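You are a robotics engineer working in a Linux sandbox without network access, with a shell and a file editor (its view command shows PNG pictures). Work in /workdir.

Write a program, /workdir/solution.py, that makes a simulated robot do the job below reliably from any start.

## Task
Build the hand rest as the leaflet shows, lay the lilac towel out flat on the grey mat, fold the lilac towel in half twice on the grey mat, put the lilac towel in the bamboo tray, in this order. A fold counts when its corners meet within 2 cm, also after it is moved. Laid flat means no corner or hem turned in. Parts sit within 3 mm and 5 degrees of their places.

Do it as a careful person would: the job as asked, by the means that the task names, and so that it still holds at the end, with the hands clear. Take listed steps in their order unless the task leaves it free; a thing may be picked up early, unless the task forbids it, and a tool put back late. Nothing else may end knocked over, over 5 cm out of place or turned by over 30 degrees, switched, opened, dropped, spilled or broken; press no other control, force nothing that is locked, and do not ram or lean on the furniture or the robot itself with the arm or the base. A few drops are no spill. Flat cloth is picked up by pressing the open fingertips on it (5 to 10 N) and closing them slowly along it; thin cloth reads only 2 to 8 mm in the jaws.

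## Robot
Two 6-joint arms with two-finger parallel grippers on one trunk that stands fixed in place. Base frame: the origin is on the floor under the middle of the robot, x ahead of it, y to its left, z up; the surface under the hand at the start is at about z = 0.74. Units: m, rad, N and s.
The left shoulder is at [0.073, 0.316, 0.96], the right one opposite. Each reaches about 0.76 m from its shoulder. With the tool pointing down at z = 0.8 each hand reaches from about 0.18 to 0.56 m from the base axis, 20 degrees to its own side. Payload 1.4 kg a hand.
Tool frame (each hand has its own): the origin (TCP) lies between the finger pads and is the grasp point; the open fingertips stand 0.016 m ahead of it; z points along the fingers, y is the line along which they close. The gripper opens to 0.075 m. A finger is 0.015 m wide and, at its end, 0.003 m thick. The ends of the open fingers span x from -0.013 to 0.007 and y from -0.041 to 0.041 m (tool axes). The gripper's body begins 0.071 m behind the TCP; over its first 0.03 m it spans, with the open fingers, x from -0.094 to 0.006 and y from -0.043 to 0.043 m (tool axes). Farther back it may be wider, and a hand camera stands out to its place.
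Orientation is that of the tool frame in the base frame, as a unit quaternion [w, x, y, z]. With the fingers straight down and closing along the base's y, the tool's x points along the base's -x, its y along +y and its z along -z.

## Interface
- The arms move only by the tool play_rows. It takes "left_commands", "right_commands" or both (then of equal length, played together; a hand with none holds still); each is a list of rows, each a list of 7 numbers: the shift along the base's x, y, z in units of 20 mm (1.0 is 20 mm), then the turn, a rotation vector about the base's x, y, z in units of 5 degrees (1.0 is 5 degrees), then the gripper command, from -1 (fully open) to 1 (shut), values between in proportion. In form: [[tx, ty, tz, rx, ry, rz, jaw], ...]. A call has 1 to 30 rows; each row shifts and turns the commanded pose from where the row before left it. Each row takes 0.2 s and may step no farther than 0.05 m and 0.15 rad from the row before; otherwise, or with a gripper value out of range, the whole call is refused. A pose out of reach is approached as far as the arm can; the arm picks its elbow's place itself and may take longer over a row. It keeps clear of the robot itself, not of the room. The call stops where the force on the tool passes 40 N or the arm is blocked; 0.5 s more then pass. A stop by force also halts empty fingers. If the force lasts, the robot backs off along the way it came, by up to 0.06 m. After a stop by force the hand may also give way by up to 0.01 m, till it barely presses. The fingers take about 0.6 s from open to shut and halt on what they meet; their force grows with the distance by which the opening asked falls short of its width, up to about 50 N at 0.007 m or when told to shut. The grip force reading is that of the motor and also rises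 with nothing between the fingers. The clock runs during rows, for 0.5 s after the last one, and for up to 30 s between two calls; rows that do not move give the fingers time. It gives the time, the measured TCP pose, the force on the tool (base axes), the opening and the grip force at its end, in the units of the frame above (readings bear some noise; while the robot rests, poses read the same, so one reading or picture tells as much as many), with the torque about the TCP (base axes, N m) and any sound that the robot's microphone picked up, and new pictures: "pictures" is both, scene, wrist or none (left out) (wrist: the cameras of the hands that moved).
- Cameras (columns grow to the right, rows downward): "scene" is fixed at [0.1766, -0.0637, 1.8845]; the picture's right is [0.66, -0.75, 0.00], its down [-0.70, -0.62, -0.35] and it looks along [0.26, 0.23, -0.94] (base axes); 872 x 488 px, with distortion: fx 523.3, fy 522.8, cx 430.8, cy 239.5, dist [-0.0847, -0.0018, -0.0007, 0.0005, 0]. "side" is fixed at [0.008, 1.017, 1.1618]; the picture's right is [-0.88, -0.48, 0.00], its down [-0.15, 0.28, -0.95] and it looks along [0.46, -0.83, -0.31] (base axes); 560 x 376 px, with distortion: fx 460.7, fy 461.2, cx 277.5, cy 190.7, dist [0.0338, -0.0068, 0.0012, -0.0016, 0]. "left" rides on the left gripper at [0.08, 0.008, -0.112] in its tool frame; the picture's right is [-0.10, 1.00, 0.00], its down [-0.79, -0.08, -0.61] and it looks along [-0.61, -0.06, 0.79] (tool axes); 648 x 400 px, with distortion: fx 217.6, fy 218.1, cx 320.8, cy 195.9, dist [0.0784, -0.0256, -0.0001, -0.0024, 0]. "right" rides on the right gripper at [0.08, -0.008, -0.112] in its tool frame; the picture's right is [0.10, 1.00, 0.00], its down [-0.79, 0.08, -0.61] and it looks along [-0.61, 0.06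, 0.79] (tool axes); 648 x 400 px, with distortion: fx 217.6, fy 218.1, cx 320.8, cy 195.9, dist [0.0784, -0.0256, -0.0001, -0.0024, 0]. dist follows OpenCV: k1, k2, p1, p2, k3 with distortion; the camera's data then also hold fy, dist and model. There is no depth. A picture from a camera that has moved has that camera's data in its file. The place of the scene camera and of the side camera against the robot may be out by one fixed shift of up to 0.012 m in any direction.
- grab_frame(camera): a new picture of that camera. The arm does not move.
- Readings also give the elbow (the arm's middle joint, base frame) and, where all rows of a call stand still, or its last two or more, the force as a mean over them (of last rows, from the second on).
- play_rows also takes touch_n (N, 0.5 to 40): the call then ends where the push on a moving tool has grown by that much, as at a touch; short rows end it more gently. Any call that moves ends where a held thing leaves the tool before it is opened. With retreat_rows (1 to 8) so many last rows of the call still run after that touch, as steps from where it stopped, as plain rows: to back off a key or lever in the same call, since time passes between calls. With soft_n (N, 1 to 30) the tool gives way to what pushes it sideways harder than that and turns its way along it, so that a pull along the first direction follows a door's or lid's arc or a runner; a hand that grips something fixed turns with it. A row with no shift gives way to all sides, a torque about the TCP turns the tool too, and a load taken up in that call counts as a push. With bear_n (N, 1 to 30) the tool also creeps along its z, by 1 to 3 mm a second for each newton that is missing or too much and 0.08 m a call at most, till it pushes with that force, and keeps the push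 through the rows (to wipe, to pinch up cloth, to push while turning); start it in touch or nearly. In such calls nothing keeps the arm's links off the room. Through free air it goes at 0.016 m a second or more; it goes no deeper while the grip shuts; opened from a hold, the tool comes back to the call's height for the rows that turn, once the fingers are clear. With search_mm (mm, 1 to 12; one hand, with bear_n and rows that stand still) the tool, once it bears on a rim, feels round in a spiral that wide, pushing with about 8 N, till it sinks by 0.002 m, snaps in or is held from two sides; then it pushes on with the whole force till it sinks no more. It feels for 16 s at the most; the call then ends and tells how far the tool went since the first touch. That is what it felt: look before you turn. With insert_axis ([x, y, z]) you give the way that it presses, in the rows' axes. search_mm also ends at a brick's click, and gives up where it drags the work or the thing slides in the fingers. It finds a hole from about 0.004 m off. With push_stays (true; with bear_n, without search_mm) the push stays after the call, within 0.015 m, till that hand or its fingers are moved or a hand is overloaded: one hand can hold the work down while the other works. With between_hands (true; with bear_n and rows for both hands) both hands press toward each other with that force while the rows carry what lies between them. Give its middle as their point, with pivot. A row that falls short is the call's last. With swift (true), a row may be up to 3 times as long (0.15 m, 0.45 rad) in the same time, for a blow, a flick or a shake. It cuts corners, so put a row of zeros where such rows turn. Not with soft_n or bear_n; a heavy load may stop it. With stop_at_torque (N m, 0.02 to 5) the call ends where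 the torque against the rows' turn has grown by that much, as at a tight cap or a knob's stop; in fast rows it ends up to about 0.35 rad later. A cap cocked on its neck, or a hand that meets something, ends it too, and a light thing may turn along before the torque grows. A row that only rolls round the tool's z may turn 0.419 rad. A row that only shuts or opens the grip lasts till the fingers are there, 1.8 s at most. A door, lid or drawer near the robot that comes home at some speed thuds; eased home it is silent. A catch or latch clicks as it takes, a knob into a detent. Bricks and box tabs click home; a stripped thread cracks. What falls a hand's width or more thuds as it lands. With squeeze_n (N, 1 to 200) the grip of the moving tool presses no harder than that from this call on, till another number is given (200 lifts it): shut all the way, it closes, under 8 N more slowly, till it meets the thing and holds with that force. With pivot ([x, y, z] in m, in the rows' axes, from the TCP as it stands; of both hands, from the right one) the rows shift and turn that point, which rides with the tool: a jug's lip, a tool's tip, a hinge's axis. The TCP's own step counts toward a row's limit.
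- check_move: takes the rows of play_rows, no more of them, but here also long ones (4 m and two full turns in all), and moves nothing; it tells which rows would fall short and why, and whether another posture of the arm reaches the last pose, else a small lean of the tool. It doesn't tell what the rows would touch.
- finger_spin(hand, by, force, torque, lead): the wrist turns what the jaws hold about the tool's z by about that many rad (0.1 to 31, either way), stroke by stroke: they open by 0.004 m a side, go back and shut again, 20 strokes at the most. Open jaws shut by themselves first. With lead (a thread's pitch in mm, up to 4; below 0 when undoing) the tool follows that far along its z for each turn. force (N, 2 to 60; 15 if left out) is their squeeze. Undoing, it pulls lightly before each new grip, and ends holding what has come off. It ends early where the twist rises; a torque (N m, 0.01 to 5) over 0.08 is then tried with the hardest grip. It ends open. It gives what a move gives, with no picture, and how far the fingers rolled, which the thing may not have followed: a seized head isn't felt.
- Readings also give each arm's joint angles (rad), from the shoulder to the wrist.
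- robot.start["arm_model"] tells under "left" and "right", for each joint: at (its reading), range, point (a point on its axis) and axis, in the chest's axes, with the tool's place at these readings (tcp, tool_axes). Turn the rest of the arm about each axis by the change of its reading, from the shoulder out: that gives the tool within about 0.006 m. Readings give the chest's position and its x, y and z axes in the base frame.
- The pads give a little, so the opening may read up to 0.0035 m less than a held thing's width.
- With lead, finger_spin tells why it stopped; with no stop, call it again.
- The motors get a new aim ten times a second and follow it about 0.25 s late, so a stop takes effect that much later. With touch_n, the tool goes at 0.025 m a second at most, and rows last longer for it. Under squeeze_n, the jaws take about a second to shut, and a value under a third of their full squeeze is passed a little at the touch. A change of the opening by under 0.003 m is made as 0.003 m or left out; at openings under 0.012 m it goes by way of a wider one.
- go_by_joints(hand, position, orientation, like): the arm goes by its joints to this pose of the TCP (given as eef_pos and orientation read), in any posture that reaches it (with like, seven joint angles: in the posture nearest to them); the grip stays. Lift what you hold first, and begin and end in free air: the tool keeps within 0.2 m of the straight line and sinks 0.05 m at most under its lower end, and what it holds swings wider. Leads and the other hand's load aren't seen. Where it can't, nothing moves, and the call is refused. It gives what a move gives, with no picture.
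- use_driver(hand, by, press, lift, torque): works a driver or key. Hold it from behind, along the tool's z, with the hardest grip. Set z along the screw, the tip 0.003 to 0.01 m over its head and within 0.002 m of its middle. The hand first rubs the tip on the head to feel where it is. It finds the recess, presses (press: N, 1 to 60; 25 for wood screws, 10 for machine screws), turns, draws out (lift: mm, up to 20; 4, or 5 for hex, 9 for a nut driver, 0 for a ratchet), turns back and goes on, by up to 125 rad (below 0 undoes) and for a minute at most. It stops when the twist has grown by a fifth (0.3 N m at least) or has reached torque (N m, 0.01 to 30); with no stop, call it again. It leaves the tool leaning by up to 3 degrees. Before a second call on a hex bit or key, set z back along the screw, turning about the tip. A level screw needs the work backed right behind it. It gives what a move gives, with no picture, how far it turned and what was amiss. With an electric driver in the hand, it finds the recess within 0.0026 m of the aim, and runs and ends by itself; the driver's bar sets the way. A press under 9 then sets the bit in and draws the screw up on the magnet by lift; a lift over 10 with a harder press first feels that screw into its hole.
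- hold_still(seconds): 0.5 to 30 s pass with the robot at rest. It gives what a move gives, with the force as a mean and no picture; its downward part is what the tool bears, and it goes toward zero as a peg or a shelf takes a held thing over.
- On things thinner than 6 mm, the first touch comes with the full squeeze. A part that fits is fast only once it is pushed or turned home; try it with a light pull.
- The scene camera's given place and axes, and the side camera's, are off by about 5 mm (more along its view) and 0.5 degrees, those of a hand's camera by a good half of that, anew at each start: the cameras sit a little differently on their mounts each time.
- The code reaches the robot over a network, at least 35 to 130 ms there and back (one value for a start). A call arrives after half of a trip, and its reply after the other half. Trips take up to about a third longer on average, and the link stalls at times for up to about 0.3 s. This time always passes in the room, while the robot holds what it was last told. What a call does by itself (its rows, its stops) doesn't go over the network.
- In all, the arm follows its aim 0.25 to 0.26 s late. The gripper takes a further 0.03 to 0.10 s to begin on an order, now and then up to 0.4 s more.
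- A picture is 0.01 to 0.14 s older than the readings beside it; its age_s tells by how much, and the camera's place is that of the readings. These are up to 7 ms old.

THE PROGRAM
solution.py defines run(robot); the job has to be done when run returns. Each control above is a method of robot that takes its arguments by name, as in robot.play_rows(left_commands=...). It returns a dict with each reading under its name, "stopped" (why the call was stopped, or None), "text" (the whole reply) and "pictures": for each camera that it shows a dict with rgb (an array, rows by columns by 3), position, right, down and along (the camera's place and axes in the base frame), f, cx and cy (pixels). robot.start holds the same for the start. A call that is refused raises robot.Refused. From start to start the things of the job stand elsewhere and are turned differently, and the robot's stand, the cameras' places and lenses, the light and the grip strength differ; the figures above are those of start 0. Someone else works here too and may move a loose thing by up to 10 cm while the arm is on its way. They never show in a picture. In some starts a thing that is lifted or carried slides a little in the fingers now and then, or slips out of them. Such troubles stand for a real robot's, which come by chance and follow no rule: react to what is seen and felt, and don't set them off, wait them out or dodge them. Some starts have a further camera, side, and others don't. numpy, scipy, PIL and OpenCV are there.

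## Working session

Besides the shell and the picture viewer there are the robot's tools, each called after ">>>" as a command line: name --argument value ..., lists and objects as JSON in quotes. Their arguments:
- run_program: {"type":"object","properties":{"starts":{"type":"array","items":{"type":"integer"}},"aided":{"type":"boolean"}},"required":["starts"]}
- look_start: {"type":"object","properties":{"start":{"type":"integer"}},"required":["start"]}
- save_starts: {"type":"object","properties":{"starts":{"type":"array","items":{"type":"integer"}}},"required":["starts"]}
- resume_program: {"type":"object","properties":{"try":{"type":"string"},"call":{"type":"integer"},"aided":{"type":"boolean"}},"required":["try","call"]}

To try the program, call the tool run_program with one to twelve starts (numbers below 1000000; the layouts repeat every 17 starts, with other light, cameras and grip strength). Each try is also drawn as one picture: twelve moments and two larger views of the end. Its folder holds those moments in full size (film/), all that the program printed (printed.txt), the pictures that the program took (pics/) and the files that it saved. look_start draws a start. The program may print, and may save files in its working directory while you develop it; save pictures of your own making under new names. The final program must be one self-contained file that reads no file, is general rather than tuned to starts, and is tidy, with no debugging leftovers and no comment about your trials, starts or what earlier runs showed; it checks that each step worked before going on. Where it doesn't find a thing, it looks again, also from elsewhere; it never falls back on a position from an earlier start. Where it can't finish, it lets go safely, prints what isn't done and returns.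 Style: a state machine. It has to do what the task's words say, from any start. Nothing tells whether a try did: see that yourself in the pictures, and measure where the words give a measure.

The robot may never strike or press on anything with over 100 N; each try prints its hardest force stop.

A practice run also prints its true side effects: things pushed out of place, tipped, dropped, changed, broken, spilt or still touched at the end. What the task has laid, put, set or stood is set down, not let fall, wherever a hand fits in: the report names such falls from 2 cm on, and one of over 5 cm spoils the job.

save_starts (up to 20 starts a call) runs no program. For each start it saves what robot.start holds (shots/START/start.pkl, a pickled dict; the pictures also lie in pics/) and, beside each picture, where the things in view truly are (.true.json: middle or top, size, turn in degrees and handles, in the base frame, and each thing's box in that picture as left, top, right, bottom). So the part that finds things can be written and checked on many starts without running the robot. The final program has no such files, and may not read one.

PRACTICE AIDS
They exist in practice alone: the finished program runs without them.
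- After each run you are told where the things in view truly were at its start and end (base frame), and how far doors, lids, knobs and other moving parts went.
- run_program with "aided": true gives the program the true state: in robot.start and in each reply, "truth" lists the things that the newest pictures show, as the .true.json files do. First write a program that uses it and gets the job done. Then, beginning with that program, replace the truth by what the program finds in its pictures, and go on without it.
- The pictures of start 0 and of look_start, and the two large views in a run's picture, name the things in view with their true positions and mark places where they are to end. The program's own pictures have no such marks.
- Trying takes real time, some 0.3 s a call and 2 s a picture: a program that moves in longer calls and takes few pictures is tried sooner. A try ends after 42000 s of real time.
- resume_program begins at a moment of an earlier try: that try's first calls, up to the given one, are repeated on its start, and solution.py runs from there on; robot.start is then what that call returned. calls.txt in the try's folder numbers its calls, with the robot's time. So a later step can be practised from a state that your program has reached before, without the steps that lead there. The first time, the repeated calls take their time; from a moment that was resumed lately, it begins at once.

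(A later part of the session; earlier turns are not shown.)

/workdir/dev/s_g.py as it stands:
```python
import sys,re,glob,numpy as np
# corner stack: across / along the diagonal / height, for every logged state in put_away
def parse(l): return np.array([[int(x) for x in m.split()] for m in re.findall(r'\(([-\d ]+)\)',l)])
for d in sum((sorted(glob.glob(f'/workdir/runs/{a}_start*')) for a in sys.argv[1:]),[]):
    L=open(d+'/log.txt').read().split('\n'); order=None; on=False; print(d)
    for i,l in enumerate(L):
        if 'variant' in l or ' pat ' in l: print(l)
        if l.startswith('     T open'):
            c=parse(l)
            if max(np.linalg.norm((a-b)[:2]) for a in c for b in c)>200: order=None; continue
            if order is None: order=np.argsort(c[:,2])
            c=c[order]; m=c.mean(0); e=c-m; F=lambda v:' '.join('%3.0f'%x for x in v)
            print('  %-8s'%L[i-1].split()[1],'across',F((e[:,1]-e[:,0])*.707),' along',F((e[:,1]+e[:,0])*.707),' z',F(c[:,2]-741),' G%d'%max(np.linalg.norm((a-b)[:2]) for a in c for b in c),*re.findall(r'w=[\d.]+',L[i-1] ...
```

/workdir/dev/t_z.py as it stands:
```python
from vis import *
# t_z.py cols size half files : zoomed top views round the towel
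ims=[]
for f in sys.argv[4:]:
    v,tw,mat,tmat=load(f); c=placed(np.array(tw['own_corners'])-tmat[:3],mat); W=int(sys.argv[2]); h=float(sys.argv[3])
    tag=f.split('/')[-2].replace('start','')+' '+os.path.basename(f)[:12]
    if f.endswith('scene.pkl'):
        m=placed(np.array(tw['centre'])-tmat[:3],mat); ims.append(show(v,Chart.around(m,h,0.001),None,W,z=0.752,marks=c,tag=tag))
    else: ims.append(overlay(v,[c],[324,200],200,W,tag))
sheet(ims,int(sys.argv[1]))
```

>>> run_program --starts '[1,2,3,4,5,6,8,9,11,12,14,15]' --aided true

```text
start 1: the program ran to its end; ended at 478 s after 316 calls; force stops 0; side effects: none; picture: runs/047_start1/film.png
truly, at the start (base frame, m): hand rest foot middle [0.505, 0.261, 0.75], turned -171.0 degrees; wrist cushion middle [0.525, 0.435, 0.76], turned 7.0 degrees; gold post middle [0.376, 0.37, 0.772], turned -170.0 degrees; gold post middle [0.597, 0.348, 0.772], turned 2.0 degrees; gold post middle [0.32, 0.334, 0.772], turned 140.0 degrees; lilac towel middle [0.421, -0.288, 0.761], its own corners [[0.495, -0.207, 0.743], [0.45, -0.32, 0.742], [0.476, -0.394, 0.754], [0.302, -0.215, 0.749]], 32% lying open; grey mat top [0.512, 0.05, 0.741], turned -90.0 degrees; tray top [0.677, -0.28, 0.745], turned -90.0 degrees
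truly, at the end (base frame, m): hand rest foot middle [0.428, 0.555, 0.749], turned -141.0 degrees; wrist cushion middle [0.429, 0.556, 0.821], turned 39.0 degrees; gold post middle [0.483, 0.599, 0.779], turned -149.0 degrees; gold post middle [0.374, 0.511, 0.779], turned 31.0 degrees; gold post middle [0.428, 0.555, 0.779], turned 170.0 degrees; lilac towel middle [0.672, -0.29, 0.761], its own corners [[0.612, -0.363, 0.748], [0.601, -0.364, 0.753], [0.59, -0.352, 0.757], [0.591, -0.339, 0.764]], 25% lying open; grey mat top [0.512, 0.05, 0.741], turned -90.0 degrees; tray top [0.675, -0.28, 0.745], turned -90.0 degrees

start 2: the program ran to its end; ended at 478 s after 326 calls; force stops 0; side effects: none; picture: runs/047_start2/film.png
truly, at the start (base frame, m): hand rest foot middle [0.381, 0.238, 0.749], turned 84.0 degrees; wrist cushion middle [0.63, 0.198, 0.76], turned 3.0 degrees; gold post middle [0.485, 0.31, 0.772], turned -2.0 degrees; gold post middle [0.636, 0.278, 0.772], turned -178.0 degrees; gold post middle [0.346, 0.414, 0.772], turned -141.0 degrees; lilac towel middle [0.43, -0.365, 0.759], its own corners [[0.523, -0.297, 0.743], [0.468, -0.412, 0.743], [0.462, -0.482, 0.745], [0.324, -0.272, 0.749]], 36% lying open; grey mat top [0.512, -0.05, 0.741], turned -90.0 degrees; tray top [0.677, -0.38, 0.745], turned -90.0 degrees
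truly, at the end (base frame, m): hand rest foot middle [0.397, 0.346, 0.749], turned 54.0 degrees; wrist cushion middle [0.398, 0.347, 0.821], turned 53.0 degrees; gold post middle [0.439, 0.402, 0.779], turned 13.0 degrees; gold post middle [0.397, 0.346, 0.779], turned -167.0 degrees; gold post middle [0.357, 0.289, 0.779], turned -165.0 degrees; lilac towel middle [0.681, -0.394, 0.762], its own corners [[0.622, -0.464, 0.748], [0.619, -0.469, 0.753], [0.609, -0.47, 0.764], [0.602, -0.454, 0.761]], 24% lying open; grey mat top [0.512, -0.05, 0.741], turned -90.0 degrees; tray top [0.677, -0.38, 0.745], turned -90.0 degrees

start 3: the program ran to its end; ended at 717 s after 430 calls; force stops 0; side effects: none; picture: runs/047_start3/film.png
truly, at the start (base frame, m): hand rest foot middle [0.641, 0.435, 0.749], turned 78.0 degrees; wrist cushion middle [0.494, 0.513, 0.76], turned 64.0 degrees; gold post middle [0.383, 0.397, 0.772], turned -6.0 degrees; gold post middle [0.342, 0.414, 0.772], turned 12.0 degrees; gold post middle [0.388, 0.564, 0.772], turned -144.0 degrees; lilac towel middle [0.442, -0.239, 0.759], its own corners [[0.511, -0.144, 0.743], [0.48, -0.274, 0.743], [0.515, -0.323, 0.746], [0.297, -0.2, 0.75]], 35% lying open; grey mat top [0.512, 0.1, 0.741], turned -90.0 degrees; tray top [0.677, -0.23, 0.745], turned -90.0 degrees
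truly, at the end (base frame, m): hand rest foot middle [0.46, 0.458, 0.749], turned 158.0 degrees; wrist cushion middle [0.46, 0.458, 0.821], turned -23.0 degrees; gold post middle [0.524, 0.431, 0.779], turned 28.0 degrees; gold post middle [0.459, 0.458, 0.779], turned 11.0 degrees; gold post middle [0.395, 0.485, 0.779], turned -154.0 degrees; lilac towel middle [0.449, 0.042, 0.753], its own corners [[0.589, 0.114, 0.75], [0.558, 0.116, 0.744], [0.372, 0.018, 0.744], [0.369, 0.043, 0.744]], 40% lying open; grey mat top [0.512, 0.1, 0.741], turned -90.0 degrees; tray top [0.677, -0.23, 0.745], turned -90.0 degrees

start 4: the program ran to its end; ended at 639 s after 444 calls; force stops 0; side effects: none; picture: runs/047_start4/film.png
truly, at the start (base frame, m): hand rest foot middle [0.438, 0.254, 0.749], turned 3.0 degrees; wrist cushion middle [0.497, 0.426, 0.76], turned 62.0 degrees; gold post middle [0.285, 0.263, 0.772], turned -144.0 degrees; gold post middle [0.32, 0.411, 0.772], turned -6.0 degrees; gold post middle [0.262, 0.48, 0.772], turned 33.0 degrees; lilac towel middle [0.353, -0.375, 0.76], its own corners [[0.427, -0.286, 0.743], [0.387, -0.411, 0.743], [0.424, -0.462, 0.746], [0.212, -0.331, 0.751]], 34% lying open; grey mat top [0.412, 0.0, 0.741], turned -90.0 degrees; tray top [0.577, -0.33, 0.745], turned -90.0 degrees; leaflet middle [0.74, 0.274, 0.873], turned -83.0 degrees
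truly, at the end (base frame, m): hand rest foot middle [0.41, 0.54, 0.749], turned 33.0 degrees; wrist cushion middle [0.411, 0.54, 0.821], turned 32.0 degrees; gold post middle [0.351, 0.503, 0.779], turned -96.0 degrees; gold post middle [0.47, 0.578, 0.779], turned 5.0 degrees; gold post middle [0.41, 0.541, 0.779], turned 24.0 degrees; lilac towel middle [0.403, -0.001, 0.745], its own corners [[0.261, -0.15, 0.751], [0.555, -0.144, 0.747], [0.539, 0.151, 0.745], [0.252, 0.139, 0.744]], 100% lying open; grey mat top [0.412, 0.0, 0.741], turned -90.0 degrees; tray top [0.577, -0.33, 0.745], turned -90.0 degrees

start 5: the program ran to its end; ended at 606 s after 416 calls; force stops 0; side effects: none; picture: runs/047_start5/film.png
truly, at the start (base frame, m): hand rest foot middle [0.508, 0.223, 0.75], turned -34.0 degrees; wrist cushion middle [0.545, 0.417, 0.76], turned 38.0 degrees; gold post middle [0.297, 0.236, 0.772], turned -71.0 degrees; gold post middle [0.324, 0.344, 0.772], turned -22.0 degrees; gold post middle [0.38, 0.306, 0.772], turned 90.0 degrees; lilac towel middle [0.369, -0.29, 0.759], its own corners [[0.456, -0.215, 0.743], [0.41, -0.335, 0.743], [0.414, -0.399, 0.747], [0.248, -0.214, 0.748]], 35% lying open; grey mat top [0.462, 0.0, 0.741], turned -90.0 degrees; tray top [0.627, -0.33, 0.745], turned -90.0 degrees; bamboo tray middle [0.627, -0.33, 0.752], turned -90.0 degrees
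truly, at the end (base frame, m): hand rest foot middle [0.399, 0.456, 0.749], turned 26.0 degrees; wrist cushion middle [0.4, 0.456, 0.821], turned 25.0 degrees; gold post middle [0.337, 0.425, 0.779], turned -29.0 degrees; gold post middle [0.463, 0.486, 0.779], turned -6.0 degrees; gold post middle [0.4, 0.456, 0.779], turned 114.0 degrees; lilac towel middle [0.623, -0.32, 0.762], its own corners [[0.559, -0.392, 0.75], [0.548, -0.396, 0.761], [0.549, -0.384, 0.773], [0.553, -0.374, 0.783]], 24% lying open; grey mat top [0.462, 0.0, 0.741], turned -90.0 degrees; tray top [0.627, -0.33, 0.745], turned -90.0 degrees

start 6: the program ran to its end; ended at 458 s after 306 calls; force stops 0; side effects: none; picture: runs/047_start6/film.png
truly, at the start (base frame, m): hand rest foot middle [0.553, 0.252, 0.75], turned 123.0 degrees; wrist cushion middle [0.565, 0.485, 0.76], turned 18.0 degrees; gold post middle [0.395, 0.343, 0.772], turned 165.0 degrees; gold post middle [0.336, 0.367, 0.772], turned -79.0 degrees; gold post middle [0.376, 0.445, 0.772], turned 54.0 degrees; lilac towel middle [0.381, -0.246, 0.76], its own corners [[0.458, -0.172, 0.744], [0.412, -0.275, 0.742], [0.43, -0.348, 0.749], [0.272, -0.162, 0.749]], 32% lying open; grey mat top [0.462, 0.05, 0.741], turned -90.0 degrees; tray top [0.627, -0.28, 0.745], turned -90.0 degrees
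truly, at the end (base frame, m): hand rest foot middle [0.375, 0.554, 0.749], turned -147.0 degrees; wrist cushion middle [0.375, 0.553, 0.821], turned 32.0 degrees; gold post middle [0.316, 0.516, 0.779], turned -163.0 degrees; gold post middle [0.375, 0.554, 0.779], turned -55.0 degrees; gold post middle [0.433, 0.592, 0.779], turned 30.0 degrees; lilac towel middle [0.627, -0.298, 0.763], its own corners [[0.567, -0.371, 0.753], [0.551, -0.371, 0.748], [0.549, -0.356, 0.752], [0.551, -0.348, 0.77]], 23% lying open; grey mat top [0.462, 0.05, 0.741], turned -90.0 degrees; tray top [0.627, -0.28, 0.745], turned -90.0 degrees

start 8: the program ran to its end; ended at 446 s after 295 calls; force stops 0; side effects: none; picture: runs/047_start8/film.png
truly, at the start (base frame, m): hand rest foot middle [0.546, 0.151, 0.75], turned -97.0 degrees; wrist cushion middle [0.565, 0.325, 0.76], turned 173.0 degrees; gold post middle [0.353, 0.402, 0.772], turned -68.0 degrees; gold post middle [0.61, 0.404, 0.772], turned 33.0 degrees; gold post middle [0.43, 0.191, 0.772], turned 13.0 degrees; lilac towel middle [0.386, -0.367, 0.76], its own corners [[0.453, -0.279, 0.743], [0.421, -0.407, 0.743], [0.447, -0.472, 0.743], [0.269, -0.305, 0.749]], 33% lying open; grey mat top [0.462, -0.05, 0.741], turned -90.0 degrees; tray top [0.627, -0.38, 0.745], turned -90.0 degrees
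truly, at the end (base frame, m): hand rest foot middle [0.436, 0.502, 0.749], turned -7.0 degrees; wrist cushion middle [0.436, 0.502, 0.821], turned 173.0 degrees; gold post middle [0.505, 0.493, 0.779], turned -65.0 degrees; gold post middle [0.366, 0.511, 0.779], turned 40.0 degrees; gold post middle [0.436, 0.502, 0.779], turned 58.0 degrees; lilac towel middle [0.617, -0.391, 0.764], its own corners [[0.545, -0.446, 0.748], [0.539, -0.456, 0.748], [0.541, -0.458, 0.758], [0.537, -0.445, 0.774]], 23% lying open; grey mat top [0.462, -0.05, 0.741], turned -90.0 degrees; tray top [0.627, -0.38, 0.745], turned -90.0 degrees

start 9: the program ran to its end; ended at 594 s after 390 calls; force stops 0; side effects: none; picture: runs/047_start9/film.png
truly, at the start (base frame, m): hand rest foot middle [0.358, 0.209, 0.75], turned -142.0 degrees; wrist cushion middle [0.518, 0.466, 0.76], turned -54.0 degrees; gold post middle [0.486, 0.254, 0.772], turned 67.0 degrees; gold post middle [0.331, 0.426, 0.772], turned -113.0 degrees; gold post middle [0.549, 0.217, 0.772], turned 18.0 degrees; lilac towel middle [0.331, -0.374, 0.76], its own corners [[0.396, -0.282, 0.743], [0.375, -0.415, 0.742], [0.401, -0.467, 0.744], [0.184, -0.339, 0.748]], 37% lying open; grey mat top [0.412, 0.0, 0.741], turned -90.0 degrees; tray top [0.577, -0.33, 0.745], turned -90.0 degrees
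truly, at the end (base frame, m): hand rest foot middle [0.364, 0.351, 0.749], turned -173.0 degrees; wrist cushion middle [0.365, 0.351, 0.821], turned 7.0 degrees; gold post middle [0.295, 0.341, 0.779], turned 81.0 degrees; gold post middle [0.434, 0.36, 0.779], turned -129.0 degrees; gold post middle [0.364, 0.35, 0.779], turned -54.0 degrees; lilac towel middle [0.392, -0.007, 0.754], its own corners [[0.361, 0.024, 0.745], [0.279, -0.168, 0.755], [0.51, -0.009, 0.782], [0.356, 0.083, 0.749]], 50% lying open; grey mat top [0.412, 0.0, 0.741], turned -90.0 degrees; tray top [0.577, -0.33, 0.745], turned -90.0 degrees

start 11: the program ran to its end; ended at 483 s after 318 calls; force stops 0; side effects: none; picture: runs/047_start11/film.png
truly, at the start (base frame, m): hand rest foot middle [0.565, 0.281, 0.749], turned -134.0 degrees; wrist cushion middle [0.539, 0.493, 0.76], turned -172.0 degrees; gold post middle [0.302, 0.44, 0.772], turned 109.0 degrees; gold post middle [0.278, 0.315, 0.772], turned -21.0 degrees; gold post middle [0.349, 0.235, 0.772], turned 127.0 degrees; lilac towel middle [0.4, -0.357, 0.761], its own corners [[0.476, -0.276, 0.743], [0.438, -0.402, 0.743], [0.459, -0.46, 0.752], [0.271, -0.292, 0.747]], 33% lying open; grey mat top [0.462, 0.0, 0.741], turned -90.0 degrees; tray top [0.627, -0.33, 0.745], turned -90.0 degrees
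truly, at the end (base frame, m): hand rest foot middle [0.492, 0.375, 0.749], turned -164.0 degrees; wrist cushion middle [0.493, 0.375, 0.821], turned -164.0 degrees; gold post middle [0.56, 0.395, 0.779], turned 90.0 degrees; gold post middle [0.425, 0.355, 0.779], turned -16.0 degrees; gold post middle [0.492, 0.375, 0.779], turned 151.0 degrees; lilac towel middle [0.625, -0.34, 0.763], its own corners [[0.553, -0.395, 0.748], [0.539, -0.405, 0.748], [0.542, -0.399, 0.763], [0.549, -0.391, 0.778]], 23% lying open; grey mat top [0.462, 0.0, 0.741], turned -90.0 degrees; tray top [0.627, -0.33, 0.745], turned -90.0 degrees

start 12: the program ran to its end; ended at 454 s after 308 calls; force stops 0; side effects: none; picture: runs/047_start12/film.png
truly, at the start (base frame, m): hand rest foot middle [0.419, 0.344, 0.749], turned 5.0 degrees; wrist cushion middle [0.409, 0.523, 0.76], turned 23.0 degrees; gold post middle [0.406, 0.256, 0.772], turned -168.0 degrees; gold post middle [0.286, 0.349, 0.772], turned -92.0 degrees; gold post middle [0.505, 0.264, 0.772], turned 27.0 degrees; lilac towel middle [0.383, -0.278, 0.759], its own corners [[0.479, -0.212, 0.745], [0.421, -0.321, 0.743], [0.403, -0.403, 0.743], [0.287, -0.179, 0.75]], 36% lying open; grey mat top [0.462, 0.05, 0.741], turned -90.0 degrees; tray top [0.627, -0.28, 0.745], turned -90.0 degrees; bamboo tray middle [0.627, -0.28, 0.752], turned -90.0 degrees
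truly, at the end (base frame, m): hand rest foot middle [0.438, 0.398, 0.749], turned 5.0 degrees; wrist cushion middle [0.438, 0.397, 0.821], turned 5.0 degrees; gold post middle [0.508, 0.404, 0.779], turned -148.0 degrees; gold post middle [0.438, 0.398, 0.779], turned -90.0 degrees; gold post middle [0.368, 0.392, 0.779], turned 49.0 degrees; lilac towel middle [0.616, -0.284, 0.765], its own corners [[0.549, -0.354, 0.754], [0.552, -0.36, 0.761], [0.544, -0.358, 0.771], [0.542, -0.344, 0.781]], 22% lying open; grey mat top [0.462, 0.05, 0.741], turned -90.0 degrees; tray top [0.627, -0.28, 0.745], turned -90.0 degrees

start 14: the program ran to its end; ended at 428 s after 288 calls; force stops 0; side effects: none; picture: runs/047_start14/film.png
truly, at the start (base frame, m): hand rest foot middle [0.499, 0.163, 0.75], turned 104.0 degrees; wrist cushion middle [0.564, 0.401, 0.76], turned -101.0 degrees; gold post middle [0.398, 0.257, 0.772], turned -81.0 degrees; gold post middle [0.321, 0.201, 0.772], turned -136.0 degrees; gold post middle [0.359, 0.355, 0.772], turned 1.0 degrees; lilac towel middle [0.418, -0.344, 0.759], its own corners [[0.498, -0.263, 0.744], [0.453, -0.372, 0.742], [0.452, -0.464, 0.743], [0.313, -0.255, 0.749]], 35% lying open; grey mat top [0.462, -0.05, 0.741], turned -90.0 degrees; tray top [0.627, -0.38, 0.745], turned -90.0 degrees; bamboo tray middle [0.627, -0.38, 0.752], turned -90.0 degrees
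truly, at the end (base frame, m): hand rest foot middle [0.447, 0.43, 0.749], turned 89.0 degrees; wrist cushion middle [0.447, 0.429, 0.821], turned -91.0 degrees; gold post middle [0.447, 0.429, 0.779], turned -55.0 degrees; gold post middle [0.446, 0.359, 0.779], turned -107.0 degrees; gold post middle [0.448, 0.499, 0.779], turned 18.0 degrees; lilac towel middle [0.618, -0.393, 0.762], its own corners [[0.549, -0.458, 0.748], [0.545, -0.464, 0.753], [0.539, -0.46, 0.765], [0.541, -0.447, 0.778]], 23% lying open; grey mat top [0.462, -0.05, 0.741], turned -90.0 degrees; tray top [0.627, -0.38, 0.745], turned -90.0 degrees

start 15: the program ran to its end; ended at 1279 s after 1058 calls; force stops 0; side effects: none; picture: runs/047_start15/film.png
truly, at the start (base frame, m): hand rest foot middle [0.577, 0.367, 0.75], turned 45.0 degrees; wrist cushion middle [0.411, 0.507, 0.76], turned 1.0 degrees; gold post middle [0.421, 0.426, 0.772], turned -106.0 degrees; gold post middle [0.339, 0.568, 0.772], turned 125.0 degrees; gold post middle [0.347, 0.389, 0.772], turned -55.0 degrees; lilac towel middle [0.451, -0.23, 0.761], its own corners [[0.549, -0.17, 0.743], [0.489, -0.274, 0.743], [0.484, -0.34, 0.75], [0.357, -0.132, 0.75]], 30% lying open; grey mat top [0.512, 0.15, 0.741], turned -90.0 degrees; tray top [0.677, -0.18, 0.745], turned -90.0 degrees
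truly, at the end (base frame, m): hand rest foot middle [0.416, 0.524, 0.749], turned 30.0 degrees; wrist cushion middle [0.416, 0.525, 0.821], turned 29.0 degrees; gold post middle [0.415, 0.524, 0.779], turned -93.0 degrees; gold post middle [0.477, 0.559, 0.779], turned 116.0 degrees; gold post middle [0.355, 0.489, 0.779], turned -50.0 degrees; lilac towel middle [0.469, 0.127, 0.749], its own corners [[0.451, 0.076, 0.744], [0.274, 0.071, 0.738], [0.462, 0.121, 0.744], [0.665, 0.203, 0.757]], 73% lying open; grey mat top [0.512, 0.15, 0.741], turned -90.0 degrees; tray top [0.677, -0.18, 0.745], turned -90.0 degrees
```

```bash
cd /workdir && python3 dev/s_t.py 047 420; python3 dev/s_f.py 047 | grep -v -E "sec fold|put (pinc|over|down)"; echo; python3 dev/s_g.py 047 | grep -v over
```

```text
1 t=478.3 k F p p !(the post is not in the hand) p ! p p c @209:0.32 dragr @224:0.96 hang @249:0.97 F1 @273:0.5g13 F2 @292:0.26g23 TRAY w6.3 @314:0.25g31 CHECK
2 t=478.1 k F p p p c @183:0.36 dragr @198:0.97 !(a corner of the towel is not where it was) @234:0.91 hang @257:0.98 F1 @281:0.5g14 F2 @300:0.26g21 TRAY w5.4 @324:0.24g22 CHECK
3 t=708.9 k C F !(the foot is not in the hand) F p p p c @220:0.35 dragr @235:0.94 hang @273:0.99 F1 @297:0.51g17 F2 @316:0.32 dragl @332:0.33 dragl @348:0.3 dragl @376:0.4 dragr @393:0.32 dragl @409:0.46 dragr @427:0.4 !(lay the towel out flat, fold the towel once,)
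4 t=639.0 k F !(the foot is not in the hand) F p p p c @204:0.34 dragr @219:0.85 dragr @237:0.61 hang !(the way is out of the right hand's reach) @262:0.72 hang ! @286:1.0 F1 ! @309:0.51 hang ! @346:0.54 hang ! @371:0.53 hang ! @395:0.98 F1 ! @418:0.51 hang !(the way is out of the left hand's reach) @443:1.0 !(fold the towel once, fold the towel again, p)
5 t=605.5 k F p p p c @189:0.35 dragr @204:0.94 hang @229:0.98 F1 !(the way is out of the right hand's reach) @253:0.5 hang @276:0.52 hang @300:0.5 hang @324:0.97 hang @348:0.99 F1 @371:0.5g11 F2 @389:0.26g21 TRAY w6.5 @414:0.24g22 CHECK
6 t=458.3 k F p p p c @201:0.32 dragr @216:0.94 hang !(the way is out of the left hand's reach) @242:0.98 F1 @264:0.5g11 F2 @282:0.26g18 TRAY w7.2 @304:0.23g28 CHECK
8 t=446.0 k F p p p c @190:0.33 dragr @205:0.89 hang @230:0.99 F1 @253:0.5g11 F2 @271:0.26g16 TRAY w8.5 @293:0.23g13 CHECK
9 t=590.3 k F p p p c @178:0.37 dragr @193:0.57 hang !(the way is out of the left hand's reach) @220:0.97 F1 ! @243:0.49 hang ! @267:0.52 hang @290:0.52 hang ! @315:0.99 F1 ! @338:0.5 dragr @354:0.44 dragr @371:0.46 dragr @388:0.5 !(lay the towel out flat, fold the towel once,)
11 t=482.6 k k F p p p c @212:0.33 dragr @227:0.97 hang !(the way is out of the right hand's reach) @253:0.99 F1 @275:0.52g17 F2 @293:0.28g24 TRAY w6.4 @316:0.23g17 CHECK
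12 t=454.3 k F p p p c @188:0.36 dragr @203:0.96 hang @241:1.0 F1 @265:0.49g16 F2 @283:0.26g13 TRAY w8.7 @306:0.22g18 CHECK
14 t=427.5 k F p p p c @183:0.35 dragr @198:0.92 hang !(the way is out of the right hand's reach) @224:1.0 F1 @246:0.49g12 F2 @264:0.27g18 TRAY w8.1 @286:0.23g17 CHECK
15 t=1272.5 k C F p p p c !(the cushion would not go home) c ! c ! c ! c @902:0.3 dragr @917:0.96 !(the way is out of the left hand's reach) @938:0.97 !(a corner of the towel is not where it was) @959:0.95 dragl @975:0.47 dragr @1004:0.45 dragl @1022:0.68 dragl @1039:0.75 dragl @1056:0.73 !(lay the towel out flat, fold the towel once,)

  1 flat nl 339,178 fl 297,-3 fr 276,-299 nr -10,-278 | F1h L 10,-17 R 14,0 | F1 L -2,-4 R 7,-11 (moved 0,0 -5,-4)
      sec area 8,-13,8 5,1,12 7,10,21  G23
      put area -11,-1,5 -22,11,9 -21,24,16  G31
  2 flat nl 332,123 fl 285,14 fr 306,-281 nr 25,-288 | F1h L 13,-22 R 8,-1 | F1 L 2,-14 R 9,-8 (moved 0,-1 -9,-5)
      sec area 10,-11,6 15,-15,11 8,-5,19  G21
      put area -3,-5,5 -13,-6,16 -20,10,13  G22
  3 flat nl 341,232 fl 293,2 fr 286,-295 nr -4,-291 | F1h L 4,-23 R 6,-1 | F1 L -8,-15 R -1,-12 (moved 0,0 0,0)
      sec area 0,-8,11 1,7,13 -29,120,1  G131
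  4 flat nl 239,125 fl 296,8 fr 300,-290 nr 5,-289 | F1h L 11,-22 R 7,1 | F1 L -19,-16 R -2,-9 (moved 0,0 1,-1)
  4 flat nl 239,124 fl 294,-5 fr 287,-303 nr -6,-286 | F1h L 11,-22 R 11,0 | F1 L -18,-16 R 3,-10 (moved 0,1 -1,0)
  5 flat nl 285,127 fl 291,-35 fr 251,-329 nr -34,-288 | F1h L 3,-19 R 6,3 | F1 L -10,-5 R -7,-3 (moved 0,0 -1,1)
  5 flat nl 285,128 fl 295,8 fr 298,-288 nr 5,-289 | F1h L 5,-18 R 4,3 | F1 L -7,-9 R 0,-4 (moved 1,0 -1,-1)
      sec area 0,-5,9 6,4,12 20,4,17  G21
      put area -11,-4,11 -10,8,23 -6,18,33  G22
  6 flat nl 297,167 fl 294,16 fr 300,-280 nr 5,-283 | F1h L 9,-20 R 3,3 | F1 L 0,-11 R -4,-9 (moved 0,2 2,-2)
      sec area -4,-8,8 1,1,12 7,7,18  G18
      put area -16,0,-5 -18,15,-1 -16,23,17  G28
  8 flat nl 285,124 fl 297,12 fr 305,-285 nr 10,-285 | F1h L 5,-21 R 3,3 | F1 L -5,-10 R -4,-8 (moved 2,1 0,-1)
      sec area -4,-8,6 4,-9,12 11,-1,18  G16
      put area -6,-10,0 -4,-12,10 -8,1,26  G13
  9 flat nl 250,125 fl 294,21 fr 302,-277 nr 13,-280 | F1h L 22,-18 R 9,3 | F1 L -8,-14 R 4,-4 (moved -6,-2 -4,-2)
  9 flat nl 251,121 fl 291,25 fr 305,-273 nr 11,-285 | F1h L 4,-22 R 9,1 | F1 L -4,-17 R 2,-8 (moved 0,2 -1,0)
 11 flat nl 288,123 fl 295,12 fr 308,-285 nr 10,-287 | F1h L 2,-22 R 9,3 | F1 L -9,-12 R -7,-16 (moved 1,0 0,0)
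      sec area -7,-14,7 2,-7,13 15,-3,19  G24
      put area -14,-10,0 -11,-4,15 -4,4,30  G17
 12 flat nl 287,174 fl 297,11 fr 302,-286 nr 7,-285 | F1h L 15,-23 R 6,3 | F1 L -3,-16 R 4,-4 (moved 1,1 0,-1)
      sec area 5,-5,10 3,-3,17 11,7,20  G13
      put area 3,-6,7 -5,-4,17 -7,10,27  G18
 14 flat nl 285,122 fl 296,14 fr 304,-283 nr 8,-286 | F1h L 3,-20 R 1,4 | F1 L -7,-10 R 0,-2 (moved 2,2 0,0)
      sec area -1,-5,8 7,-3,12 15,4,19  G18
      put area -4,-6,5 -10,-2,17 -9,11,30  G17

/workdir/runs/047_start1
  folded   across   3 -10   3   3  along  -5  -9   2  13  z   3  11  23  26  G25 w=4.0
  area     across   4 -11   1   6  along  -3  -7   1   9  z   3  11  15  24  G23
  pinched  across  -1  -0   0   1  along  -6  -8   1  12  z  15  20  30  37  G19 w=6.3
  down     across  -2  -2   1   3  along  -4  -7   0  11  z  30  34  46  54  G18 w=4.2
  area     across -16  -8   8  16  along   4  -5  -4   6  z   7  12  16  23  G31
/workdir/runs/047_start11
  folded   across   5   1  -0  -6  along   1 -14  -1  14  z   3  12  17  23  G28 w=4.1
  area     across   6   1  -0  -7  along   2 -12  -1  11  z   3  10  16  22  G24
  pinched  across   1   0  -1  -1  along   0 -14  -2  15  z  15  20  39  52  G29 w=6.4
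  down     across   1  -0  -0  -0  along   2 -13  -3  13  z  35  36  56  68  G25 w=4.6
  area     across  -3  -1   2   2  along   7 -10  -4   7  z   7   7  22  37  G17
/workdir/runs/047_start12
  folded   across   1  -5   3   1  along  -6  -6   1  11  z   3  13  29  32  G18 w=4.2
  area     across   4  -4  -1   1  along  -3  -3  -3  10  z   3  13  20  23  G13
  pinched  across   2  -0  -2   0  along  -4  -2  -5  10  z  21  21  31  55  G15 w=8.7
  down     across   1  -0  -1   0  along  -4  -1  -5  10  z  36  40  50  74  G14 w=8.4
  area     across  -2  -8  -1  10  along   2  -1  -5   4  z  13  20  30  40  G18
/workdir/runs/047_start14
  folded   across   4   2  -2  -4  along  -6  -9   1  14  z   3  13  22  29  G23 w=4.2
  area     across   4   2  -3  -3  along  -3  -7  -0  10  z   3  11  15  22  G18
  pinched  across   1   1   1  -3  along  -7  -7   2  12  z  16  21  44  46  G19 w=8.1
  down     across  -0  -0   2  -1  along  -5  -6   0  11  z  31  36  60  64  G17 w=6.3
  area     across  -5  -6   1  10  along   4  -4  -5   5  z   7  12  24  37  G17
/workdir/runs/047_start15
/workdir/runs/047_start2
  folded   across  10  -4  -9   2  along  -1  -2   1   2  z   3  14  26  31  G19 w=4.0
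  area     across  11  -4 -10   2  along  -0  -1  -0   2  z   3   9  14  22  G21
  pinched  across  -1   1  -2   2  along  -1  -2  -2   5  z  15  25  40  44  G7 w=5.4
  down     across  -4  -2   1   5  along   1  -2  -3   3  z  35  44  58  63  G9 w=4.7
  area     across  -6  -8  -1  15  along   7   1  -7  -1  z   7  12  23  20  G22
/workdir/runs/047_start3
  folded   across -26  80 -32 -21  along -16  48 -22 -10  z   3   5  14  16  G131 w=3.0
  area     across -26  79 -32 -22  along -16  48 -22 -10  z   3   4  14  16  G131
  pinched  across -28  86 -34 -23  along -17  51 -23 -11  z   3   2  14  16  G140 w=3.0
  dragged  across   1  -6   6  -1  along -33  97 -39 -25  z   3   3  13  15  G136 w=2.7
  area     across   1  -4   5  -2  along -35 103 -41 -27  z   3   3  13  15  G144
  pinched  across   2  -3   4  -2  along -34 104 -42 -28  z   3   3  14  16  G145 w=2.9
/workdir/runs/047_start4
/workdir/runs/047_start5
  folded   across   4   1   4  -9  along  -9 -12   0  20  z   4  14  16  37  G33 w=4.1
  area     across   4   1   3  -7  along  -5  -9   2  12  z   4  13  16  21  G21
  pinched  across   2   0  -1  -1  along  -6 -10   3  14  z  23  31  39  41  G24 w=6.5
  down     across   0   0   0  -1  along  -6 -10   3  13  z  36  44  53  57  G23 w=4.5
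  area     across  -9  -4   4   8  along   1 -10  -1   9  z   9  20  32  42  G22
/workdir/runs/047_start6
  folded   across   1  -2   1   1  along  -3 -11   1  13  z   3  15  27  34  G24 w=4.0
  area     across   1  -2   1   1  along  -1  -9   1   9  z   3  11  15  21  G18
  pinched  across  -1   0   0   0  along  -2 -10   0  12  z  15  21  28  38  G21 w=7.2
  down     across  -3   4  -1   0  along  -2 -10  -1  12  z  33  38  44  59  G22 w=5.0
  area     across -16  -4   8  12  along   2  -9   0   7  z  12   7  11  29  G28
/workdir/runs/047_start8
  folded   across   4   2  -3  -4  along  -1  -9  -1  11  z   3  11  23  29  G21 w=4.1
  area     across   5   2  -4  -3  along   1  -7  -2   8  z   3   9  15  21  G16
  pinched  across   1  -2  -2   3  along  -1  -5  -4  10  z  20  22  32  55  G16 w=8.5
  down     across   0  -3  -2   4  along  -0  -4  -4   8  z  37  40  50  72  G14 w=7.2
  area     across   1  -2  -5   7  along   7  -4  -4   2  z   7   7  17  33  G13
/workdir/runs/047_start9
```

```bash
cd /workdir && f=""; for s in 1 6 8; do d=runs/047_start$s; f="$f $(ls $d/s*_pinched_right.pkl | tail -1) $(ls $d/s*_over_right.pkl | tail -1) $(ls $d/s*_down_right.pkl | tail -1) $(ls $d/s*_survey_towel_scene.pkl | tail -1)"; done; python3 dev/t_z.py 4 360 0.13 $f; grep -h -A1 " stack " runs/047_start*/log.txt | grep -v "^--" | paste - - ; grep -h -A1 -B3 "== put_away" runs/047_start*/log.txt | grep "T open" | cut -c18-90
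```

```text
[296] stack (328 -117 748) (1 3 3)	[298] touch (339 -103 745)
[297] stack (289 -181 748) (1 2 3)	[299] touch (298 -165 743)
[287] stack (296 -115 748) (2 11 3)	[289] touch (306 -99 745)
[268] stack (293 -170 748) (1 3 3)	[270] touch (302 -155 743)
[305] stack (346 -187 748) (2 6 3)	[307] touch (355 -172 742)
[393] stack (289 -169 748) (4 6 3)	[395] touch (297 -155 743)
[286] stack (300 -130 748) (1 1 3)	[288] touch (309 -114 743)
[275] stack (291 -173 748) (1 5 3)	[277] touch (300 -159 744)
(324 -104 744) (332 -117 752) (329 -103 756) (331 -94 765) gaps [15, 5, 1
(298 -164 744) (291 -178 751) (300 -171 757) (313 -167 763) gaps [15, 7, 
(294 -112 744) (299 -117 754) (297 -115 761) (305 -105 764) gaps [7, 4, 1
(294 -164 744) (293 -169 752) (301 -167 756) (309 -160 763) gaps [5, 7, 1
(346 -171 744) (356 -182 750) (361 -186 755) (354 -176 763) gaps [14, 21,
(289 -162 745) (289 -167 754) (295 -158 757) (309 -158 762) gaps [5, 7, 2
(304 -118 744) (300 -126 752) (305 -117 756) (311 -111 762) gaps [8, 1, 9
(295 -163 744) (291 -171 750) (299 -172 756) (306 -164 762) gaps [8, 9, 1
```

View /workdir/my/a.png

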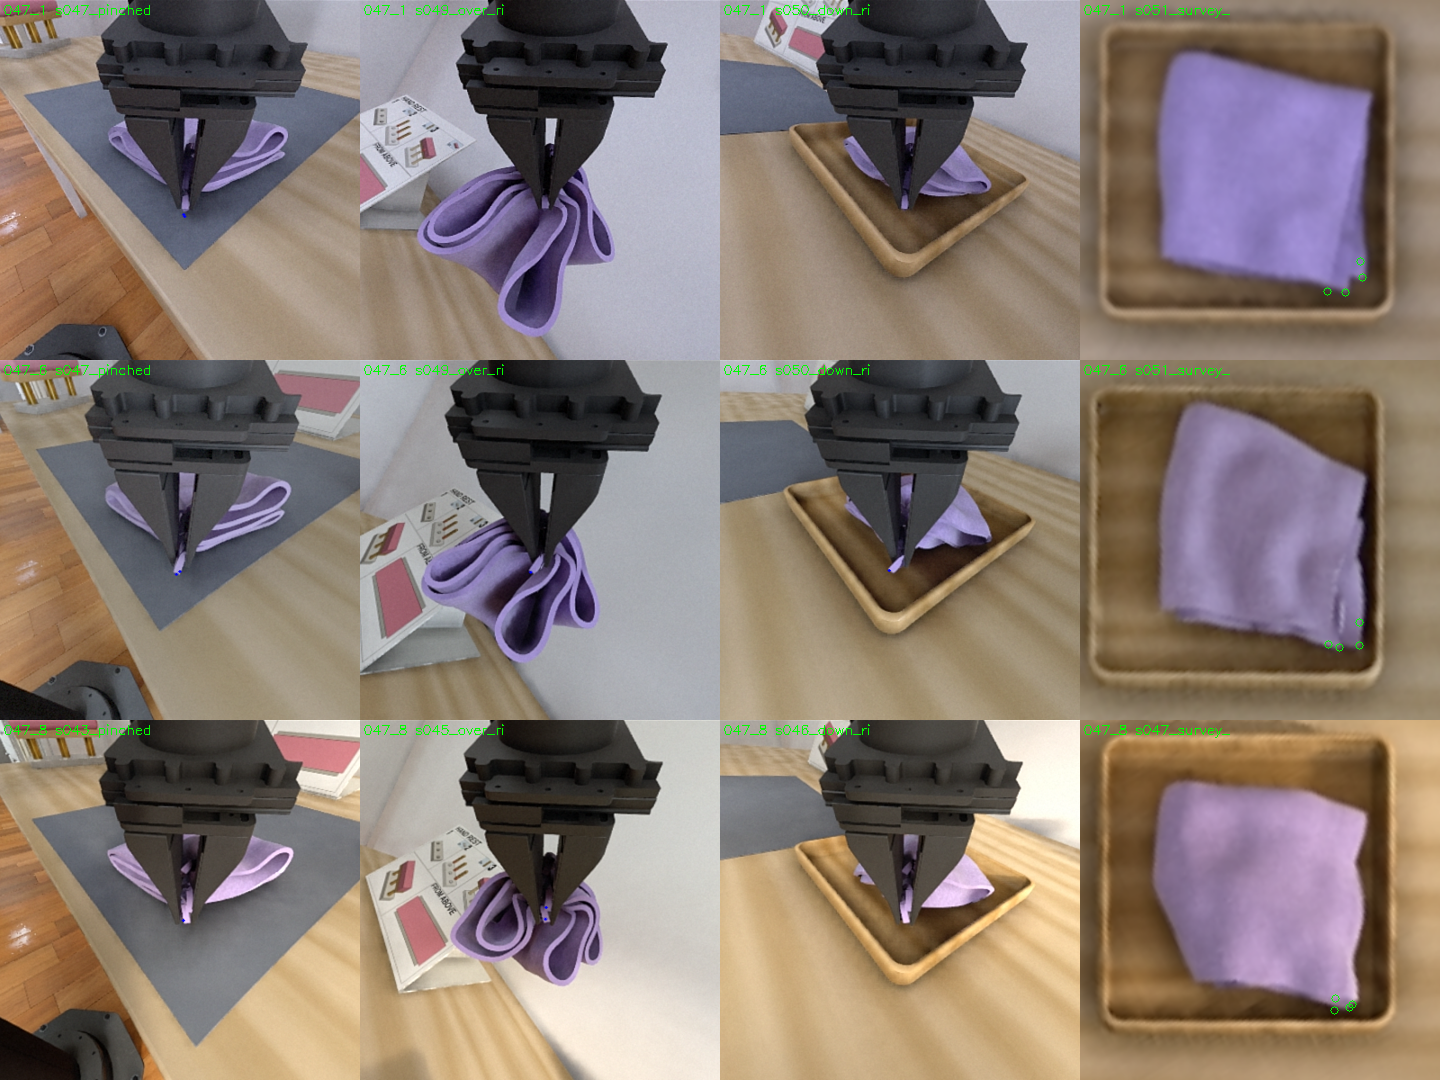

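```bash
cd /workdir && grep -A14 "== second_fold" runs/047_start3/log.txt | cut -c1-150; echo; grep -B12 "not where it was" runs/047_start2/log.txt runs/047_start15/log.txt -h | cut -c1-150 | grep -v -E "tray|rectangle"; echo; awk '/== fit_cushion/{n++} n>=1&&n<=2' runs/047_start15/log.txt | cut -c1-170 | head -60
```

```text
== second_fold call 300 t=461.4 real=889
[300] scene edges (408 -70 745) (409 233 745)
[302] edge left (410 -71 745) (2 -1 0) (-64 998 0)
[304] edge left (410 234 745) (-2 1 0) (-18 -1000 0)
[306] touch (410 229 746)
[311] pinched s47 l p=(406 216 757) w=4.4
     T open 0.5 (337 -59 745) (337 -67 757) (331 219 757) (342 231 753) gaps [7, 278, 290, 286, 298, 16]
[313] off (1 2 1)
[314] folded s48 l p=(410 -46 766) w=3.0
     T open 0.32 (337 -59 744) (337 -67 755) (338 -51 757) (307 61 746) gaps [7, 8, 123, 16, 131, 116]
== survey_towel call 316 t=493.2 real=1004
[318] tray 0.647 (674 -218) 0
[318] rectangle (145 170 163 191) 0.0155 -0.0564
[318] rectangle (145 170 163 191) 0.0155 -0.0564
[318] rectangle (145 170 163 191) 0.0155 -0.0564

[203] look left (258 54 745) (-1 -7 0) 0.564
[204] look right (358 -210 745) (2 1 0) 0.905
[207] touch (265 56 729) (359 -203 743)
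[213] pinched s29 l p=(278 48 730) w=0.0 r p=(366 -189 754) w=2.5
     T open 0.96 (615 -82 744) (364 -191 756) (270 55 680) (488 185 753) gaps 
   !! 215 ["left hand out of reach, approached as far as the arm can: row 2 (row 2: the arm would meet the robot's body; short by 0.004 m and 0.0 rad)
[218] look left (263 34 745) (5 -20 0) 0.205
[220] touch (274 40 744)
[226] pinched s31 l p=(291 31 744) w=0.0 r p=(366 -189 754) w=2.5
     T open 0.91 (611 -76 744) (364 -191 756) (277 41 658) (467 177 752) gaps 
[232] trouble s32 r p=(366 -189 754) w=2.5
     T open 0.91 (611 -76 744) (365 -191 756) (274 40 657) (467 178 752) gaps 
spread towel: a corner of the towel is not where it was
--
   s178 area 0.97
     T open 0.97 (636 -16 745) (398 -161 743) (277 88 688) (493 243 755) gaps 
== spread_towel call 939 t=1053.5 real=1815
[939] pair 0.272 (495 246 745) (637 -17 745)
[941] look left (498 244 745) (3 -2 0) 0.829
[942] look right (642 -17 745) (5 0 0) 0.873
[945] touch (496 237 744) (634 -20 749)
[951] pinched s180 l p=(493 222 750) w=2.5 r p=(627 -7 753) w=0.0
     T open 0.96 (621 -7 744) (398 -161 743) (277 88 688) (491 227 763) gaps 
[957] trouble s181 l p=(493 222 750) w=2.5
     T open 0.95 (605 9 744) (398 -161 743) (277 88 688) (491 227 763) gaps 
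spread towel: a corner of the towel is not where it was

== fit_cushion call 177 t=253.7 real=307
[179] share foot 0.938 (1 1 -1)
[179] foot <429.9 530.6 748.3 | 0.0 0.0 30.4>
[180] foot s20 l p=(408 515 827) w=74.8
     T st foot(430 529 749)y30t0 cushion(455 232 761)y-13t0 (430 529 780)t0 (490 566 780)t0 (369 494 780)t0
[182] share cushion 0.931 (-6 1 3)
[182] cushion <452.5 231.8 763.0 | -0.4 0.1 166.7> 1 plan(from <458.2 231.0 760.0 | 0.0 -0.0 -13.2> to <429.1 529.3 821.5 | 0.0 -0.0 30.7> lift 0.09 cost 0.00 w 0.053)
[183] cushion s21 l p=(427 238 806) w=74.8
     T st foot(430 529 749)y30t0 cushion(455 232 761)y-13t0 (430 529 780)t0 (490 566 780)t0 (369 494 780)t0
[190] took s22 l p=(451 233 751) w=50.5
     T st foot(430 529 749)y30t0 cushion(457 232 761)y-14t0 (430 529 780)t0 (490 566 780)t0 (369 494 780)t0
[193] carried s23 l p=(421 543 838) w=50.5
     T st foot(430 529 749)y30t0 cushion(427 547 847)y30t0 (430 529 780)t0 (490 566 780)t0 (369 494 780)t0
[199] rim 0.00525
[201] over <-0.1 0.5 -0.0 | -0.0 0.0 3.1> 0.267
[202] over s24 l p=(428 528 829) w=50.5
     T st foot(430 529 749)y30t0 cushion(435 532 837)y30t1 (430 529 779)t0 (491 566 779)t0 (369 494 779)t0
[207] pressed 0.00974 (-0 1 10)
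[208] pressed s25 l p=(428 530 822) w=50.5
     T st foot(430 529 749)y30t0 cushion(435 534 832)y27t0 (430 529 780)t1 (490 566 780)t1 (368 494 780)t1
[210] over <0.0 0.6 -0.0 | 0.0 0.0 0.0> 0.25
[211] over s26 l p=(430 530 831) w=50.5
     T st foot(430 529 749)y30t0 cushion(437 535 840)y27t0 (430 529 779)t0 (491 566 779)t0 (369 494 779)t0
[214] pressed 0.00952 (3 2 10)
[215] pressed s27 l p=(431 531 822) w=50.5
     T st foot(430 529 749)y30t0 cushion(437 536 832)y27t0 (430 529 779)t0 (491 566 779)t0 (369 494 779)t0
[217] over <-0.0 0.6 -0.0 | 0.0 0.0 0.1> 0.273
[218] over s28 l p=(427 528 829) w=50.5
     T st foot(430 529 749)y30t0 cushion(434 533 837)y27t0 (430 529 779)t0 (491 566 779)t0 (369 494 779)t0
[224] pressed 0.00951 (-4 -1 10)
[225] pressed s29 l p=(424 528 822) w=50.5
     T st foot(430 529 749)y30t0 cushion(431 532 832)y27t0 (430 529 779)t0 (490 565 780)t0 (369 494 780)t0
[227] over <0.0 0.2 -0.0 | 0.0 0.0 -0.1> 0.273
[228] over s30 l p=(428 530 831) w=50.5
     T st foot(430 529 749)y30t0 cushion(436 534 840)y27t0 (430 529 779)t0 (491 566 779)t0 (369 494 779)t0
[234] pressed 0.00982 (-1 3 10)
[235] pressed s31 l p=(427 532 822) w=50.5
     T st foot(430 529 749)y30t0 cushion(434 536 832)y27t0 (430 529 780)t0 (490 565 780)t0 (368 494 779)t0
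[237] over <0.0 0.6 -0.0 | 0.0 0.0 0.0> 0.25
[238] over s32 l p=(429 530 830) w=50.5
     T st foot(430 529 749)y30t0 cushion(435 535 838)y27t0 (430 529 779)t0 (491 565 779)t0 (369 494 779)t0
[242] pressed 0.00903 (-1 -4 9)
[243] pressed s33 l p=(427 526 821) w=50.5
     T st foot(430 529 749)y30t0 cushion(433 530 831)y27t0 (430 529 780)t0 (491 566 779)t0 (369 494 780)t0
[245] over <0.0 0.2 -0.0 | 0.0 0.0 -0.2> 0.256
[246] over s34 l p=(430 530 831) w=50.5
     T st foot(430 529 749)y30t0 cushion(438 533 841)y27t1 (430 529 779)t0 (491 566 779)t0 (369 494 779)t0
[252] pressed 0.00874 (-6 -2 9)
[253] pressed s35 l p=(422 527 821) w=50.5
     T st foot(430 529 749)y30t0 cushion(429 530 831)y27t1 (430 529 779)t0 (491 564 780)t3 (368 493 780)t3
[255] over <0.1 0.6 -0.0 | 0.0 0.0 0.1> 0.222
[256] over s36 l p=(432 533 833) w=50.5
     T st foot(430 529 749)y30t0 cushion(439 538 842)y27t1 (430 529 779)t0 (491 565 779)t0 (369 494 779)t0
[262] pressed 0.0105 (3 -2 11)
[263] pressed s37 l p=(431 527 823) w=50.5
     T st foot(430 529 749)y30t0 cushion(437 532 832)y27t0 (430 529 779)t0 (491 566 779)t0 (369 494 779)t0
[265] over <-0.0 0.6 -0.0 | 0.0 0.0 0.3> 0.227
[266] over s38 l p=(428 528 830) w=50.5
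     T st foot(430 529 749)y30t0 cushion(436 531 840)y27t1 (430 529 779)t0 (491 565 779)t0 (369 494 779)t0
[271] pressed 0.00955 (6 4 10)
```

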